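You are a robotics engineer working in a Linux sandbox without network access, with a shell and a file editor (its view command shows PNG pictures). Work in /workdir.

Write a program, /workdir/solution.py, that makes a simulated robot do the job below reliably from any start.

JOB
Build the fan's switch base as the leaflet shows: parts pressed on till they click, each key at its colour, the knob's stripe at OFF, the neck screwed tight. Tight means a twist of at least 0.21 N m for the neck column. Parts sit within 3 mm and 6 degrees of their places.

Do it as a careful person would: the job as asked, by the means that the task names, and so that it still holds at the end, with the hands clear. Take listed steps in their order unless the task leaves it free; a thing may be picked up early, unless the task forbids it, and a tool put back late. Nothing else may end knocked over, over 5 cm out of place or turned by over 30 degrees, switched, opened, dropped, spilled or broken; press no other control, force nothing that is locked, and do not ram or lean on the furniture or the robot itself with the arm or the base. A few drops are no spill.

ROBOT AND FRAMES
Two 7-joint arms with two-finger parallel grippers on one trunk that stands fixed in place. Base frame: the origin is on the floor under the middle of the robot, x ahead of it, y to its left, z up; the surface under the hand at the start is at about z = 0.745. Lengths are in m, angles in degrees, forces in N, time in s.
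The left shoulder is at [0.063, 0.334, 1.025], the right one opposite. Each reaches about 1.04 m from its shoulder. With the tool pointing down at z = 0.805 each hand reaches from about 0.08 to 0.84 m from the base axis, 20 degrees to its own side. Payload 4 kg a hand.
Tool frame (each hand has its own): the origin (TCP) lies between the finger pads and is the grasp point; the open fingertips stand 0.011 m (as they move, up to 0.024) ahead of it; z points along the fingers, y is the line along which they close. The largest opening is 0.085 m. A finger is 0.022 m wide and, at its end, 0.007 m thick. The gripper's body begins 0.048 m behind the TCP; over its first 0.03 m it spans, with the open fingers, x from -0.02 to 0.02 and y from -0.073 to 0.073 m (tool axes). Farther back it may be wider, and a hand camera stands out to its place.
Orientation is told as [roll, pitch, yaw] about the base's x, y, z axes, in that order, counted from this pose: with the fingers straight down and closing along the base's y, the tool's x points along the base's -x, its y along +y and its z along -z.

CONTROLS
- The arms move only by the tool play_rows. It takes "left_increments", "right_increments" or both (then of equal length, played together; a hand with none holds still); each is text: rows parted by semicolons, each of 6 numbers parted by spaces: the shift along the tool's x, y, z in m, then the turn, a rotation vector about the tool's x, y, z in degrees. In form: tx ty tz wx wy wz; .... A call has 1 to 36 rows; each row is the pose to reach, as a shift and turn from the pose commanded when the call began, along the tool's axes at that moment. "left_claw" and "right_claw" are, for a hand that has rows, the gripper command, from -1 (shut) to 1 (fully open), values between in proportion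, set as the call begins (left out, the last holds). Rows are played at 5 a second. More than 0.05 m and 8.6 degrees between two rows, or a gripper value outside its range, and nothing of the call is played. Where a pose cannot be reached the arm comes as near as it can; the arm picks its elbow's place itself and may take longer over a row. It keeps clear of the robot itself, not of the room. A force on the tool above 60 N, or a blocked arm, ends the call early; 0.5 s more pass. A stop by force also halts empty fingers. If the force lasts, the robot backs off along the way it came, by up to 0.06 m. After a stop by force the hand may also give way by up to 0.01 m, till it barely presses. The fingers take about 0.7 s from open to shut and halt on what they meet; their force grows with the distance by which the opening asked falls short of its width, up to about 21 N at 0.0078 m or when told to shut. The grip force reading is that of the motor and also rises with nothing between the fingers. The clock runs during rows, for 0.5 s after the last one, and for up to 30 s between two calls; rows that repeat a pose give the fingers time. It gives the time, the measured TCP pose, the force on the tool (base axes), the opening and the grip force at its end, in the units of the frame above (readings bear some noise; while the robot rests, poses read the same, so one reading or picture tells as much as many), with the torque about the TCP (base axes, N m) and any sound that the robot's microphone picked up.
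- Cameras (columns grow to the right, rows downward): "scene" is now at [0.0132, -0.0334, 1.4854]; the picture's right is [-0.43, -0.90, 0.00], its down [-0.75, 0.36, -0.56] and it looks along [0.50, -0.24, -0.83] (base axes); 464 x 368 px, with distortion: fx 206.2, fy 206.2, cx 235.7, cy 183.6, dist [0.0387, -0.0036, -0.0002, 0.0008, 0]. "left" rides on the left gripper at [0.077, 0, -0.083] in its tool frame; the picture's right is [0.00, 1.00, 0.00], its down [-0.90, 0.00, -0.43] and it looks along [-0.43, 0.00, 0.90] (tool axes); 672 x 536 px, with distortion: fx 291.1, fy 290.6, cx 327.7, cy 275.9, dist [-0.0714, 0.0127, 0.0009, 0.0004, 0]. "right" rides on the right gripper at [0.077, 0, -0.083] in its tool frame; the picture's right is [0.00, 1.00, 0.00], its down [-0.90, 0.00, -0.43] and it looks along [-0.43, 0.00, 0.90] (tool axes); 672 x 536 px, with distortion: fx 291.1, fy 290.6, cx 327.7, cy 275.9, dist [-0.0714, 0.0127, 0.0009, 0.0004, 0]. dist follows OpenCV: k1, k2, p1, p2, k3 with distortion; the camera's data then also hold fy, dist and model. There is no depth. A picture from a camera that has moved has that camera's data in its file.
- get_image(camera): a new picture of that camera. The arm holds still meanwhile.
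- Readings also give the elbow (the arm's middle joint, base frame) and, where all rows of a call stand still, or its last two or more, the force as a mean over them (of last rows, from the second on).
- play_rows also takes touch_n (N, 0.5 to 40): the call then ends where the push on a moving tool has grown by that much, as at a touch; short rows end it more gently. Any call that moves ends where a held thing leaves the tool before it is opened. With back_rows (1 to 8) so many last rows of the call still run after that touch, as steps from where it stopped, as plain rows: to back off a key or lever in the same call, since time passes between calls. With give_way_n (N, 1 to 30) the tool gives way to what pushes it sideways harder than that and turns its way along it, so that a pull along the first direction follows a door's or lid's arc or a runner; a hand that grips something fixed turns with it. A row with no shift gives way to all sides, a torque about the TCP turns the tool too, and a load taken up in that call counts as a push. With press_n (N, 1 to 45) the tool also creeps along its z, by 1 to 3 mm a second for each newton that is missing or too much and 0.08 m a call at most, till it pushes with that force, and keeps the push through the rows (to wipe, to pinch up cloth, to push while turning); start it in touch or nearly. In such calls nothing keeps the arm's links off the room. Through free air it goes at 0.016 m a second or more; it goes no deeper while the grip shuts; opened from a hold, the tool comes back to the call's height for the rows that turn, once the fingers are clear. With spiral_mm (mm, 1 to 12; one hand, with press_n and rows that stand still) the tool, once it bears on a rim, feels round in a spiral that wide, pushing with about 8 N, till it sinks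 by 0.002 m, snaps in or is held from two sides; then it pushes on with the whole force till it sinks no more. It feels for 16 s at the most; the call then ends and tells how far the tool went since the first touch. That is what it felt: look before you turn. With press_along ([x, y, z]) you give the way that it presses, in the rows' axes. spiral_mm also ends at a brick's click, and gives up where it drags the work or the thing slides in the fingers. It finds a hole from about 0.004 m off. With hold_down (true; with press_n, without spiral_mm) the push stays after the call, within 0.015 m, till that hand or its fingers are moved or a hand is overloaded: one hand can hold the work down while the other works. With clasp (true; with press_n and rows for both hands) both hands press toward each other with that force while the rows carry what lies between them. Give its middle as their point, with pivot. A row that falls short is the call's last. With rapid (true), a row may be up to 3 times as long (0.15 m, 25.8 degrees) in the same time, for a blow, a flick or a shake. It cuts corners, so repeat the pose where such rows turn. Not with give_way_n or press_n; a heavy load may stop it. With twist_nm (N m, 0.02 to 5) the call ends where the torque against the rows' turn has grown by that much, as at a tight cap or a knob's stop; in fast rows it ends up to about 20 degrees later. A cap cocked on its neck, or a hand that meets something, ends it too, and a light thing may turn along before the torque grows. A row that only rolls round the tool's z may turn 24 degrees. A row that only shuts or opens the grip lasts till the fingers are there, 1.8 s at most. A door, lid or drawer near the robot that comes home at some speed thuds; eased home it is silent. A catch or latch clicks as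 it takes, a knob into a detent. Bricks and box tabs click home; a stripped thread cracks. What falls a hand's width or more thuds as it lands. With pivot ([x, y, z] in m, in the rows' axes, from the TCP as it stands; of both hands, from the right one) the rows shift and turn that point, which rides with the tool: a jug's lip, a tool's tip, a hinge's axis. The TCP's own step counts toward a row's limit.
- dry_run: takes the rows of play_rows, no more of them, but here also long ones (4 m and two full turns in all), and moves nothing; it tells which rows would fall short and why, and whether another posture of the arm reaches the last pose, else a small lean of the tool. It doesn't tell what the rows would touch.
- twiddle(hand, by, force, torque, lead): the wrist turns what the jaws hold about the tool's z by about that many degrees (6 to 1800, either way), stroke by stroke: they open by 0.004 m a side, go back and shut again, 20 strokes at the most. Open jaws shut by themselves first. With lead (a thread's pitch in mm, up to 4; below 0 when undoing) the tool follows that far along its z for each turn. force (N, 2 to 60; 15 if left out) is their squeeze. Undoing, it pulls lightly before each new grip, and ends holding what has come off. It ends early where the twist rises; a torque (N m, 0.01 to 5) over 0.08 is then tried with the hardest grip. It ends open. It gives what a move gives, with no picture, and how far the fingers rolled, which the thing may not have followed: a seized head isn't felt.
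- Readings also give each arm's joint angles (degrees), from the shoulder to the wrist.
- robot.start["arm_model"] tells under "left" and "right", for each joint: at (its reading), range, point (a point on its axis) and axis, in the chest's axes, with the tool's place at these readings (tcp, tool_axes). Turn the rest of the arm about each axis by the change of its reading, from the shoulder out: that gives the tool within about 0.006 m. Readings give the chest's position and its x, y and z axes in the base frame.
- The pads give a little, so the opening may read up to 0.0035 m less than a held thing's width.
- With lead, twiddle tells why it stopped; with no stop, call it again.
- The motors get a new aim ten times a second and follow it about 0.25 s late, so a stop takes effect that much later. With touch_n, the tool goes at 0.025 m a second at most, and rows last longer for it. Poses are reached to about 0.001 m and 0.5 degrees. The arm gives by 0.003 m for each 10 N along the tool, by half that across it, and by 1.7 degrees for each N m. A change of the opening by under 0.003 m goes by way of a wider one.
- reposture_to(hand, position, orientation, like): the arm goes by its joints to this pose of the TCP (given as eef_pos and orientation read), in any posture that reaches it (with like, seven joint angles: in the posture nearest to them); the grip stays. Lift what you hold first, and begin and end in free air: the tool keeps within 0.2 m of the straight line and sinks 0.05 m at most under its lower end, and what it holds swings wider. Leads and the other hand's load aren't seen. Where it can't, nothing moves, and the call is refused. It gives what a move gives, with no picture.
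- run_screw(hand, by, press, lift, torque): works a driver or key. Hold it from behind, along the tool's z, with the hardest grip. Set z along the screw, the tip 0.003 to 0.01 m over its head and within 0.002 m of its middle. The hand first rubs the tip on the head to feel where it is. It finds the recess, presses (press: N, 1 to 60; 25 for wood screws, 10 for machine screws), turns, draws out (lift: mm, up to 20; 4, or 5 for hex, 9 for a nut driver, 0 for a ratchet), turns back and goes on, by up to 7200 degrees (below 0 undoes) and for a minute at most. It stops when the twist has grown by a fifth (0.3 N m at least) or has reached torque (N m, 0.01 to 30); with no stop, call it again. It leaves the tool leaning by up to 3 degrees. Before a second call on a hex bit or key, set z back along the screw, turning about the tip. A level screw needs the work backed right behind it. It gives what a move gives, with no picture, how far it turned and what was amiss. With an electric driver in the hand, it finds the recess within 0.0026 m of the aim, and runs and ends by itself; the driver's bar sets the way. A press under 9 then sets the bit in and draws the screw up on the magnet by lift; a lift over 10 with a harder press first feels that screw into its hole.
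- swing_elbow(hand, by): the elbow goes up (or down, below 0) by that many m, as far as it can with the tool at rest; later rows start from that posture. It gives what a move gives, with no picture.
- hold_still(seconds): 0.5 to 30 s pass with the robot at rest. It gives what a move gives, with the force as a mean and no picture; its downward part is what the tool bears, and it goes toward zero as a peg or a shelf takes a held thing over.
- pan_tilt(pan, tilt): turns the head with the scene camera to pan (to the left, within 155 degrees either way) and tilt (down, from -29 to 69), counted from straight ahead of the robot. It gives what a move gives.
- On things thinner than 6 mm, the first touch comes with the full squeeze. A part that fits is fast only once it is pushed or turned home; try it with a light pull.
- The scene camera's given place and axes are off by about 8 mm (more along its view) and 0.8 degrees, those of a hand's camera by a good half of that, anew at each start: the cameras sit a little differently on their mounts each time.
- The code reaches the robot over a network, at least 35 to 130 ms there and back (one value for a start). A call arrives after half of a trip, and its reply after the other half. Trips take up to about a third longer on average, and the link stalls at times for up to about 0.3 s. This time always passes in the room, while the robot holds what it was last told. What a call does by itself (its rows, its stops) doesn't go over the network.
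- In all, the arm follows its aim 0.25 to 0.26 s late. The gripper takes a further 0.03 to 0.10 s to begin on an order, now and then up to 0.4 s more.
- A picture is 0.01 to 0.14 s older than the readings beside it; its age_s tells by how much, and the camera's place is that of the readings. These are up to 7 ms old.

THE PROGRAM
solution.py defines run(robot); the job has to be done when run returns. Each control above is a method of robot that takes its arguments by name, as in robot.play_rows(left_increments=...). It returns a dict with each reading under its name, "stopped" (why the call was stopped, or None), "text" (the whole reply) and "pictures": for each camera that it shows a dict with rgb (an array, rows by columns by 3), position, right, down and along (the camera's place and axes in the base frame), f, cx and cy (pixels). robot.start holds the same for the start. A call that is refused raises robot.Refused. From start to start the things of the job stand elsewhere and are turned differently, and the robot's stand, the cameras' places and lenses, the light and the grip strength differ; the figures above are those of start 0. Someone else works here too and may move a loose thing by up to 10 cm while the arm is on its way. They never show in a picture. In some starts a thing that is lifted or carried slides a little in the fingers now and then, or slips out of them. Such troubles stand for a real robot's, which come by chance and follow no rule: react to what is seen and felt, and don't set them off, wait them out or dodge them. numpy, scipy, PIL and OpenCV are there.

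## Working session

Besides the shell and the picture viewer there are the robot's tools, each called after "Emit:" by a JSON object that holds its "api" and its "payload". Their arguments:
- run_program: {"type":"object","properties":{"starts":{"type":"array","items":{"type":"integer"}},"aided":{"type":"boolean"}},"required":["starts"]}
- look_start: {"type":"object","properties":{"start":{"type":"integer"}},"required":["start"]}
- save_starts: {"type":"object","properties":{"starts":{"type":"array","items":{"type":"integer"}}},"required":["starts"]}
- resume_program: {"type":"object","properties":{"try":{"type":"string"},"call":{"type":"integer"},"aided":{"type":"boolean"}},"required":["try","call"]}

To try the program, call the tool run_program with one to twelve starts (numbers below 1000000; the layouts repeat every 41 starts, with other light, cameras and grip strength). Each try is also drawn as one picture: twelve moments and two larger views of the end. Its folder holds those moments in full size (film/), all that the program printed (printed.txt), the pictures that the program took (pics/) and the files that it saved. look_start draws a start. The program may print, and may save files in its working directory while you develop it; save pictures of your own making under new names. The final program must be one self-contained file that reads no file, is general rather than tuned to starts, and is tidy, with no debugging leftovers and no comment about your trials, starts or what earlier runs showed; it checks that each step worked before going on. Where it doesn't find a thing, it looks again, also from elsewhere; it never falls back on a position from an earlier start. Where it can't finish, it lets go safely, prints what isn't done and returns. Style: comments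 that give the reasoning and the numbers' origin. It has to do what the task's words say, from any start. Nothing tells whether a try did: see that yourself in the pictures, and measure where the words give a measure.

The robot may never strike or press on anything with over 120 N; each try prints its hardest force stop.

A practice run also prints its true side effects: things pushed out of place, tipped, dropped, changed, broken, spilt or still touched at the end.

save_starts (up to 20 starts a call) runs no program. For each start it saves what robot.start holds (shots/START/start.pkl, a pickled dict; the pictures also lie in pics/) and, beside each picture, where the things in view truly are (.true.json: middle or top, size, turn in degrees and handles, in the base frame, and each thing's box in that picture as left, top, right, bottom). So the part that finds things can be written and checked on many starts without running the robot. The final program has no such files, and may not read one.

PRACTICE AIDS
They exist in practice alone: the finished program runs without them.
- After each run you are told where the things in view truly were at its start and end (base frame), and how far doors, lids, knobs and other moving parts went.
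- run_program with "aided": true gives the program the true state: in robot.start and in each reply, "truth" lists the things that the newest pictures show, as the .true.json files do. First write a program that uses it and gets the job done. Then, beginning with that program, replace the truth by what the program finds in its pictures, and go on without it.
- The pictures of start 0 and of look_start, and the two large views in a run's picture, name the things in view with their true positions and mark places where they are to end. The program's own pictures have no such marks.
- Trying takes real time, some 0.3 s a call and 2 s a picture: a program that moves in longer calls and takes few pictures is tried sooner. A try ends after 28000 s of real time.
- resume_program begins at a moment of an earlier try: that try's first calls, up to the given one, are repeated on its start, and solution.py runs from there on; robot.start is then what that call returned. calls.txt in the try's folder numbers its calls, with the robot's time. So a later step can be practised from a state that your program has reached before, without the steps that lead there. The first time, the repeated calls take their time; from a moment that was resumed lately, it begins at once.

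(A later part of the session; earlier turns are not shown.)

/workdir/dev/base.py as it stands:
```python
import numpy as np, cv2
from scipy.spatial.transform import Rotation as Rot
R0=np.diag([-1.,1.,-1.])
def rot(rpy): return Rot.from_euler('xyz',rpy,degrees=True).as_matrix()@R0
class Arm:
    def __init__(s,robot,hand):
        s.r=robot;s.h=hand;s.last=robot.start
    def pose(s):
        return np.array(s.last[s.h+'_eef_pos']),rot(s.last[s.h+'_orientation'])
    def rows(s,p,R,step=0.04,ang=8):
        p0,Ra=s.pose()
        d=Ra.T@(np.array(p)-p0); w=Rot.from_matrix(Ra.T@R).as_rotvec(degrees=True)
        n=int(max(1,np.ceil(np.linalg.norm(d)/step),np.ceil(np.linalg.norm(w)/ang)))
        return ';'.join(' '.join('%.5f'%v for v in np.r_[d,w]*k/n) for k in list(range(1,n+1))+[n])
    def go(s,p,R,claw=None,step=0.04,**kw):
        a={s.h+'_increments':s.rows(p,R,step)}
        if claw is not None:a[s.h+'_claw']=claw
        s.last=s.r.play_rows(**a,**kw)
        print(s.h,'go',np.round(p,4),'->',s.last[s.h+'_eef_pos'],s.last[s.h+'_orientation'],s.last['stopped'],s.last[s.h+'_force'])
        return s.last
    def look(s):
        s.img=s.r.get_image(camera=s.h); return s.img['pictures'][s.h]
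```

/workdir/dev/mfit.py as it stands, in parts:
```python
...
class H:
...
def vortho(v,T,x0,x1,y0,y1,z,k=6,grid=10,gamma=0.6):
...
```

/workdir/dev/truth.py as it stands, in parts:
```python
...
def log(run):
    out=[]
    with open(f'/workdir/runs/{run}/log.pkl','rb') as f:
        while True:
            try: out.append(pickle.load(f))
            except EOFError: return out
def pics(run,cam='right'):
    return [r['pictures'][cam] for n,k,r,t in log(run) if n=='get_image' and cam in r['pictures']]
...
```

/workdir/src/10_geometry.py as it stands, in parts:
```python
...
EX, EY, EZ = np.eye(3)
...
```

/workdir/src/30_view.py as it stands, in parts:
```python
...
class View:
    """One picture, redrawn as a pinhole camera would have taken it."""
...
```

Emit:
{"api": "run_program", "payload": {"starts": [23], "aided": true}}

```text
start 23: the program ran to its end; ended at 133 s after 74 calls; force stops 0; side effects: none; picture: runs/008_start23/film.png
truly, at the start (base frame, m): iron ballast weight middle [0.521, -0.439, 0.756], turned 160.0 degrees; top panel middle [0.761, -0.595, 0.764], turned -90.0 degrees; capacitor middle [0.897, -0.138, 0.757], turned -41.0 degrees; key switch block middle [0.693, -0.099, 0.774], turned 119.0 degrees; clockwork timer middle [0.808, -0.136, 0.774], turned 19.0 degrees; neck column middle [0.507, -0.079, 0.787], turned 92.0 degrees; speed key middle [0.517, -0.632, 0.752], turned 87.0 degrees; speed key middle [0.587, -0.503, 0.761], turned -30.0 degrees; speed key middle [0.566, -0.701, 0.759], turned -70.0 degrees; speed key middle [0.647, -0.59, 0.761], turned -146.0 degrees; timer knob middle [0.654, -0.253, 0.762], turned -118.0 degrees; lamp lens middle [0.552, -0.244, 0.752], turned -38.0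 degrees; yellow t-shirt middle [0.661, 0.158, 0.777], its own corners (two of the hem, then the upper outer ends) [[0.64, 0.215, 0.746], [0.687, 0.165, 0.746], [0.651, 0.052, 0.749], [0.625, 0.13, 0.746]], the middle of its top edge [0.628, 0.143, 0.804], 18% lying open; desk fan foot middle [0.713, -0.38, 0.785], turned -90.0 degrees; switch parts board middle [0.713, -0.38, 0.749], turned -90.0 degrees
truly, at the end (base frame, m): iron ballast weight middle [0.521, -0.439, 0.756], turned 160.0 degrees; top panel middle [0.761, -0.595, 0.764], turned -90.0 degrees; capacitor middle [0.897, -0.138, 0.757], turned -41.0 degrees; key switch block middle [0.693, -0.099, 0.774], turned 119.0 degrees; clockwork timer middle [0.808, -0.136, 0.774], turned 19.0 degrees; neck column middle [0.507, -0.079, 0.787], turned 92.0 degrees; speed key middle [0.517, -0.632, 0.752], turned 87.0 degrees; speed key middle [0.587, -0.503, 0.761], turned -30.0 degrees; speed key middle [0.566, -0.701, 0.759], turned -70.0 degrees; speed key middle [0.647, -0.59, 0.761], turned -146.0 degrees; timer knob middle [0.654, -0.253, 0.762], turned -118.0 degrees; lamp lens middle [0.552, -0.244, 0.752], turned -38.0 degrees; desk fan foot middle [0.713, -0.38, 0.785], turned -90.0 degrees; switch parts board middle [0.713, -0.38, 0.749], turned -90.0 degrees; yellow t-shirt middle [0.661, 0.158, 0.777], its own corners (two of the hem, then the upper outer ends) [[0.64, 0.215, 0.746], [0.687, 0.165, 0.746], [0.651, 0.052, 0.749], [0.625, 0.13, 0.746]], the middle of its top edge [0.628, 0.143, 0.804], 18% lying open; switch base leaflet middle [0.972, -0.423, 0.878], turned -89.0 degrees
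```

```bash
cd /workdir; ls runs; cat runs/*start23/log.txt | cut -c1-260
```

```text
002_start1
005_start0
006_start0
007_start20
007_start31
008_start23
[ 0.0579 -0.3349  1.0248] 0.42071867084787185 0.31446745459586106 0.30950008077543384 -1.0 268.90368010374505 1.0 271.41564443195324
 right err [0. 0. 0.] [0. 0. 0.] sw -8 roll 137 pred 137 w 0.0849 t 0.0
 left err [0. 0. 0.] [0. 0. 0.] sw -11 roll 123 pred 123 w 0.0853 t 0.0
 left err [ 0.4 -2.6  1.1] [-0.4 -0.2 -0.1] sw -88 roll 175 pred 175 w 0.0853 t 3.0
 right err [-1.   0.2 -0.2] [ 0.   0.1 -0.2] sw 5 roll 113 pred 113 w 0.0849 t 6.3
hold right err [-1.  -0.3  0. ] [ 0.1 -0.  -0.3] sw 5 roll 113 pred 113 w 0.0849 t 7.4
hold right err [-1.  -0.3 -0.1] [ 0.1 -0.  -0.3] sw 5 roll 113 pred 113 w 0.0849 t 8.5
hold right err [-1.  -0.3 -0.1] [ 0.1 -0.  -0.3] sw 5 roll 113 pred 113 w 0.0849 t 9.6
hold right err [-1.  -0.3 -0.1] [ 0.1 -0.  -0.3] sw 5 roll 113 pred 113 w 0.0849 t 10.7
 right err [-0.5 -1.5  0.7] [ 0.1 -0.  -0.3] sw 5 roll 113 pred 113 w 0.0849 t 11.5
small0.0005 right err [ 0.  -1.   1.2] [ 0.1 -0.  -0.3] sw 5 roll 113 pred 113 w 0.0849 t 11.5
 right err [-0.1 -0.6  0. ] [ 0.1 -0.  -0.3] sw 4 roll 113 pred 113 w 0.0849 t 12.3
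small0.0005 right err [0.9 0.4 1. ] [ 0.1 -0.  -0.3] sw 4 roll 113 pred 113 w 0.0849 t 12.3
 right err [ 0.2 -0.1 -0.4] [ 0.1 -0.  -0.3] sw 4 roll 113 pred 113 w 0.0849 t 13.2
small-0.0005 right err [0.7 0.4 0.1] [ 0.1 -0.  -0.3] sw 4 roll 113 pred 113 w 0.0849 t 13.2
 right err [-0.3  0.9 -0.3] [ 0.1 -0.  -0.3] sw 4 roll 113 pred 113 w 0.0849 t 14.0
small-0.0005 right err [-0.3  0.9 -0.3] [ 0.1 -0.  -0.3] sw 4 roll 113 pred 113 w 0.0849 t 14.0
 right err [ 0.3  0.4 -0.9] [ 0.1 -0.  -0.3] sw 5 roll 113 pred 113 w 0.0849 t 14.8
small0.001 right err [1.3 1.4 0.1] [ 0.1 -0.  -0.3] sw 5 roll 113 pred 113 w 0.0849 t 14.8
 right err [-0.2  0.1 -0.3] [ 0.1 -0.  -0.3] sw 5 roll 113 pred 113 w 0.0849 t 15.6
small-0.001 right err [-0.2  0.1 -0.3] [ 0.1 -0.  -0.3] sw 5 roll 113 pred 113 w 0.0849 t 15.6
 left err [-38.8 108.1  -4.1] [24.5  6.8 10.4] sw -154 roll 176 pred 176 w 0.0853 t 17.8
 right err [-0.2 -0.6  0.3] [ 0.1 -0.  -0.3] sw 4 roll 107 pred 107 w 0.0849 t 19.1
 right err [-0.8  0.4 -0.8] [ 0.   0.1 -0.3] sw 5 roll 109 pred 109 w 0.0849 t 20.5
 right err [-0.1 -0.4 -0.3] [-0.2  0.  -0.2] sw 18 roll 30 pred 30 w 0.0849 t 23.8
w0.06 right err [-0.2 -0.2  0.1] [-0.2 -0.1  0.2] sw 18 roll 30 pred 29 w 0.0604 t 25.6
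w0.045 right err [-0.1 -0.2  0.1] [-0.2 -0.1  0.2] sw 18 roll 30 pred 29 w 0.045 t 26.9
w0.03 right err [-0.1 -0.2  0.1] [-0.2 -0.1  0.2] sw 18 roll 30 pred 29 w 0.0303 t 28.3
w0.015 right err [-0.1 -0.2  0.1] [-0.2 -0.1  0.2] sw 18 roll 30 pred 29 w 0.015 t 29.6
w0 right err [-0.1 -0.2  0.1] [-0.2 -0.1  0.2] sw 18 roll 30 pred 29 w 0.0 t 31.0
 right err [-0.1  0.8  0.1] [ 0.1 -0.1  0.2] sw 5 roll 108 pred 108 w 0.0 t 34.4
 left err [-1.5  0.6  0.2] [ 0.1 -0.1  0.1] sw -90 roll 174 pred 174 w 0.0853 t 36.7
 right err [1.4 1.1 1.3] [ 0.1 -0.2 -0.2] sw 4 roll 116 pred 117 w 0.0 t 38.6
w0 right err [1.5 0.7 1. ] [ 0.1 -0.1 -0.2] sw 4 roll 116 pred 117 w 0.0 t 39.7
w0.015 right err [1.5 0.7 1. ] [ 0.1 -0.1 -0.2] sw 4 roll 116 pred 117 w 0.0149 t 41.2
w0.03 right err [1.5 0.7 1. ] [ 0.1 -0.1 -0.2] sw 4 roll 116 pred 117 w 0.0301 t 42.6
w0.045 right err [1.5 0.7 1. ] [ 0.1 -0.1 -0.2] sw 4 roll 116 pred 117 w 0.0447 t 43.9
w0.06 right err [1.5 0.8 1. ] [ 0.1 -0.1 -0.2] sw 4 roll 116 pred 117 w 0.0603 t 45.2
w0.085 right err [1.5 0.7 1. ] [ 0.1 -0.1 -0.2] sw 4 roll 116 pred 117 w 0.0846 t 46.8
 right err [-1.1 -1.  -0.5] [ 0.2 -0.  -0.2] sw 5 roll 96 pred 96 w 0.0846 t 49.1
swing right err [-1.6 -0.8 -0.3] [ 0.1 -0.1 -0.2] sw 5 roll 96 pred 96 w 0.0846 t 50.0
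ght_joint angles: [-0.3, 35.7, -5.7, 74.6, 3.4, 69.8, -95.7]
right_elbow: [0.3058, -0.3371, 1.3674]
right hand out of reach, approached as far as the arm can: row 1
chest position: [-0.0002, 0.0001, 1.0248]
chest axes: [[1.0, 0.0, 0.0], [0.0, 1.0, 0.0], [0.0, 0.0, 1.0]]
head pan, tilt: [-28.2, 50.1] [ 0.3058 -0.3371  1.3674]
swing right err [-1.5 -0.4  0.2] [ 0.1 -0.  -0.2] sw 38 roll 119 pred 118 w 0.0846 t 52.5
3, -0.03, 0.04]
right_width: 0.0846
right_grasp_force: 0.1
right_joint angles: [-23.1, 45.8, -53.4, 73.4, 36.0, 77.8, -119.0]
right_elbow: [0.3308, -0.4492, 1.3222]
chest position: [-0.0002, 0.0001, 1.0248]
chest axes: [[1.0, 0.0, 0.0], [0.0, 1.0, 0.0], [0.0, 0.0, 1.0]]
head pan, tilt: [-28.2, 50.1] [ 0.3308 -0.4492  1.3222]
swing right err [-1.3 -0.3  0. ] [ 0.1 -0.1 -0.2] sw 5 roll 96 pred 96 w 0.0846 t 54.9
ght_joint angles: [-0.6, 35.7, -6.4, 74.5, 3.8, 69.9, -96.1]
right_elbow: [0.3063, -0.3386, 1.3685]
right hand out of reach, approached as far as the arm can: row 1
chest position: [-0.0002, 0.0001, 1.0248]
chest axes: [[1.0, 0.0, 0.0], [0.0, 1.0, 0.0], [0.0, 0.0, 1.0]]
head pan, tilt: [-28.2, 50.1] [ 0.3063 -0.3386  1.3685]
 right err [-0.9 -0.3 -0.7] [-0.2 -0.1  0.1] sw -6 roll 148 pred 148 w 0.0846 t 57.2
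 right err [ 0.4 -0.6 -0.1] [-0.  -0.1  0.1] sw -4 roll 115 pred 115 w 0.0846 t 61.5
 right err [-0.1 -0.7  0.1] [-0.2 -0.   0. ] sw -6 roll 166 pred 167 w 0.0846 t 67.5
 right err [0.2 0.4 1.7] [-0.  -0.1  0.1] sw -6 roll 148 pred 148 w 0.0846 t 69.5
 right err [0.3 1.  1.1] [-0.  -0.1 -0. ] sw -4 roll 114 pred 115 w 0.0846 t 72.1
 right err [ 0.3 -0.9 -0.5] [-0.2 -0.   0.1] sw -8 roll 166 pred 166 w 0.0846 t 75.7
 right err [ 0.3 -0.2  0. ] [ 0.1 -0.2  0.1] sw 9 roll 67 pred 67 w 0.0846 t 78.9
 right err [ 0.2  0.  -0.3] [ 0.1 -0.2  0. ] sw 7 roll 38 pred 39 w 0.0846 t 83.1
 right err [-0.7  0.8  0.5] [0. 0. 0.] sw 8 roll 83 pred 82 w 0.0846 t 89.1
 right err [ 0.4  1.3 -0.9] [ 0.2 -0.2 -0. ] sw 9 roll 68 pred 68 w 0.0846 t 91.1
 right err [-1.3 -0.2 -0.3] [ 0.1 -0.2  0. ] sw 6 roll 37 pred 38 w 0.0846 t 93.9
 right err [-0.9 -0.2  0.7] [-0.1 -0.   0. ] sw 8 roll 82 pred 82 w 0.0846 t 97.3
 right err [-0.2 -0.3  1.6] [ 0.2 -0.1 -0.2] sw 23 roll -14 pred -14 w 0.0846 t 100.5
 right err [-0.5  0.6 -0.9] [ 0.1 -0.1  0.2] sw 19 roll -38 pred -38 w 0.0846 t 104.8
 right err [ 0.8  0.6 -0.6] [0.  0.  0.2] sw 24 roll -2 pred -3 w 0.0846 t 110.8
 right err [-0.8 -1.2  0.8] [ 0.2 -0.1  0.2] sw 22 roll -14 pred -15 w 0.0846 t 112.8
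 right err [-0.9 -0.3 -0.2] [ 0.2 -0.1  0.2] sw 19 roll -39 pred -38 w 0.0846 t 115.4
 right err [ 1.1 -0.2 -0.9] [-0.1  0.1  0.2] sw 23 roll -2 pred -3 w 0.0846 t 118.8
 right err [-1.4 -0.6 -0.2] [-0.  -0.1 -0.1] sw 15 roll 14 pred 14 w 0.0846 t 121.3
rapid right err [ 0.2 -2.4  0.6] [ 0.3 -0.2 -0.2] sw -11 roll 108 pred 108 w 0.0846 t 123.8
rapid right err [-0.7 -2.2 -1.5] [-0.2 -0.   0.2] sw 10 roll 10 pred 10 w 0.0846 t 126.3
repost right err [ 0.4  0.3 -0.1] [-0.2 -0.1  0.1] sw 6 roll -73 pred -73 w 0.0846 t 131.3
clock: 131.3
left_eef_pos: [0.4489, 0.3, 1.0498]
left_orientation: [0.0, 0.0, -59.9]
left_force: [0.0, 0.4, 0.2]
left_ft_torque: [-0.01, -0.01, -0.02]
left_width: 0.0853
left_grasp_force: 0.1
left_joint angles: [-38.4, 60.4, -116.1, 91.2, 57.3, 111.8, 173.7]
left_elbow: [0.3342, 0.5677, 1.2413]
right_eef_pos: [0.6004, -0.1997, 0.9499]
right_orientation: [0.1, -0.2, -89.9]
right_force: [0.5, -0.9, 1.2]
right_ft_torque: [0.0, 0.02, 0.01]
right_width: 0.0846
right_grasp_force: 0.1
right_joint angles: [9.7, 38.0, -7.2, 70.5, 4.8, 71.8, 73.2]
right_elbow: [0.3193, -0.2919, 1.3565]
chest position: [-0.0002, 0.0001, 1.0248]
chest axes: [[1.0, 0.0, 0.0], [0.0, 1.0, 0.0], [0.0, 0.0, 1.0]]
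head pan, tilt: [-28.2, 50.1]
```

```bash
cd /workdir/dev
python3 -c "
from truth import *
A=pics('008_start23','left');B=pics('008_start23','right')
g=lambda a:(255*(a[...,::-1]/255.)**0.6).astype(np.uint8)
cv2.imwrite('v1.png',np.vstack([np.hstack([g(A[i]['rgb']) for i in (2,3)]),np.hstack([g(A[i]['rgb']) for i in (6,9)])]))
cv2.imwrite('v2.png',np.vstack([np.hstack([g(B[i]['rgb'])[270:] for i in (2*k,2*k+1)]) for k in range(3)]))
"
```

```text
(no output)
```

View /workdir/dev/v1.png

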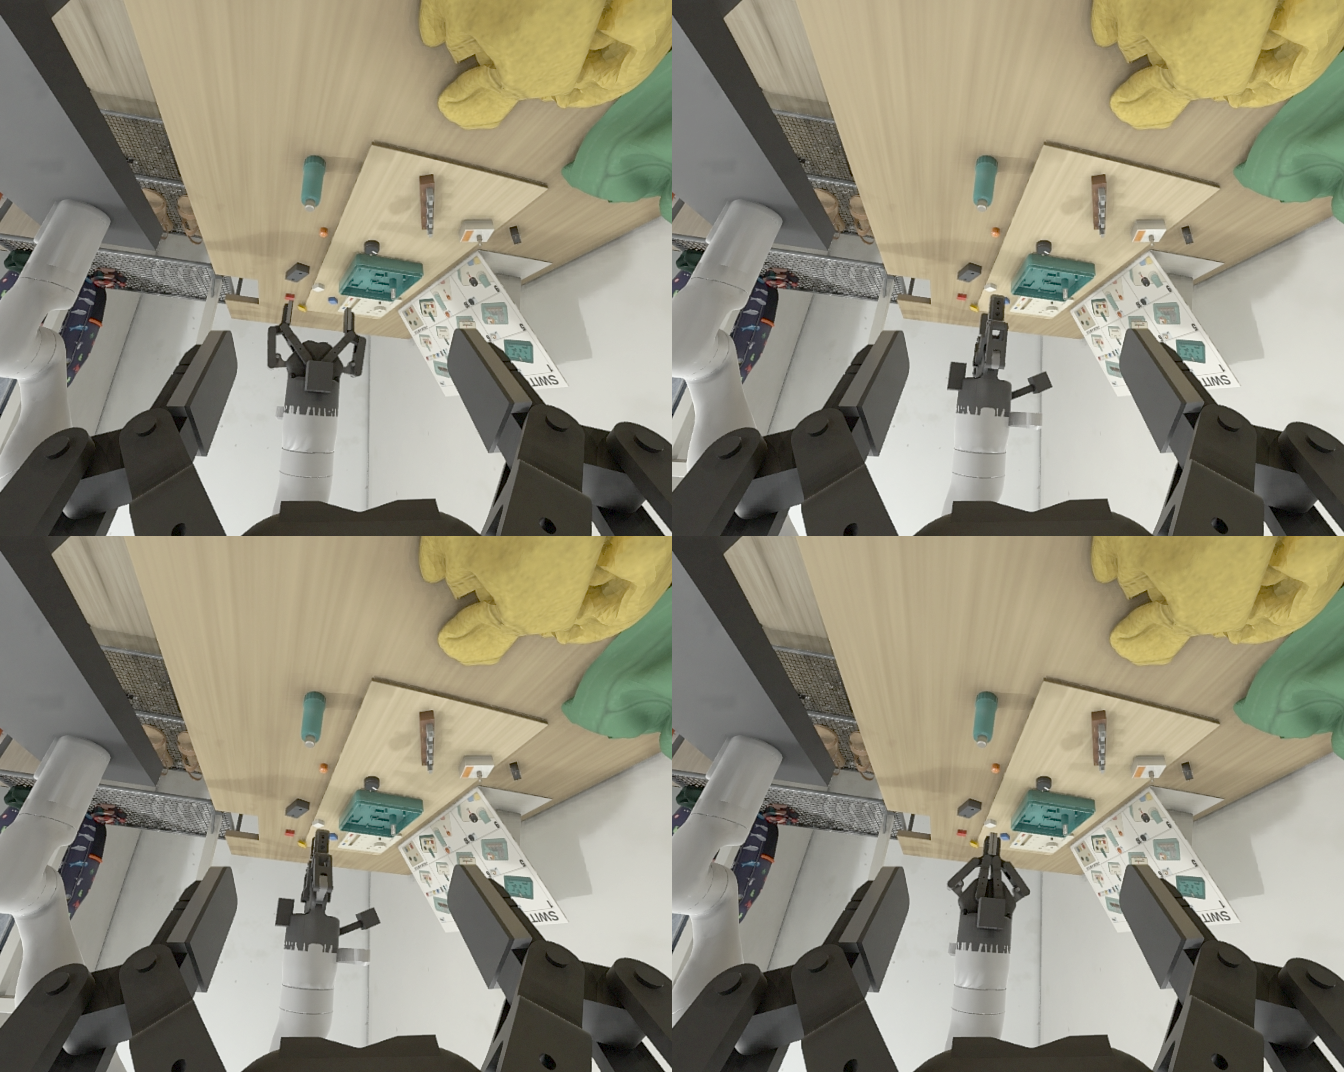

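View /workdir/dev/v2.png

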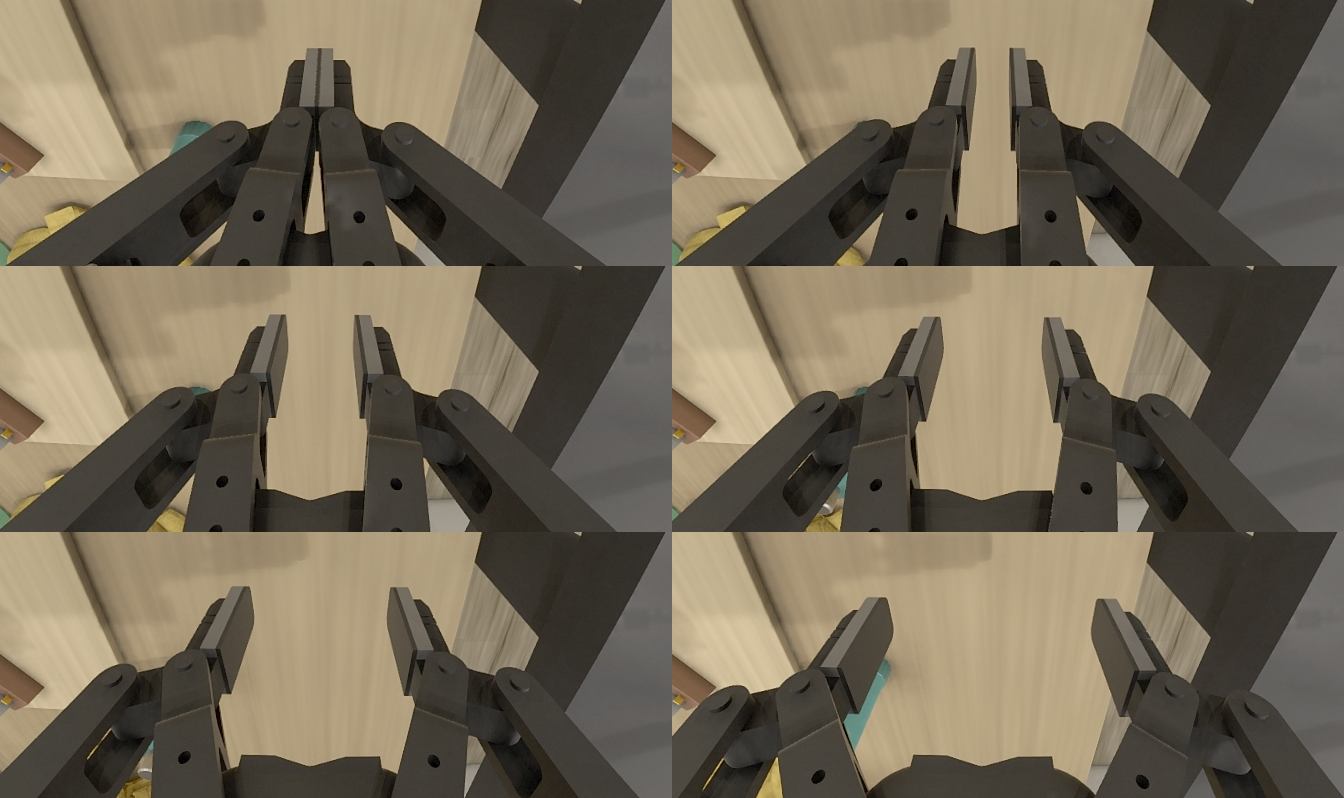

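```bash
cd /workdir/dev; cat > g1.py <<'E'
from mfit import *
from base import rot
L=log('008_start23');last=None;S=[]
for n,k,r,t in L[1:]:
    if n=='get_image':
        c=list(r['pictures'])[0]
        if c=='left': S.append((View(r['pictures'][c],H()),pose(last['right_eef_pos'],rot(last['right_orientation'])),last['right_width']))
    elif 'right_eef_pos' in r: last=r
yz=pose(R=np.c_[EY,-EZ,-EX]);xz=pose(R=np.c_[EX,-EZ,EY])
o=[vortho(S[i][0],S[i][1]@M,-100,110,-40,200,0,k=2.5,grid=20,gamma=0.45) for i,M in ((2,yz),(9,yz),(6,xz))]
cv2.imwrite('v1.png',np.hstack(o))
E
python3 g1.py
```

```text
(no output)
```

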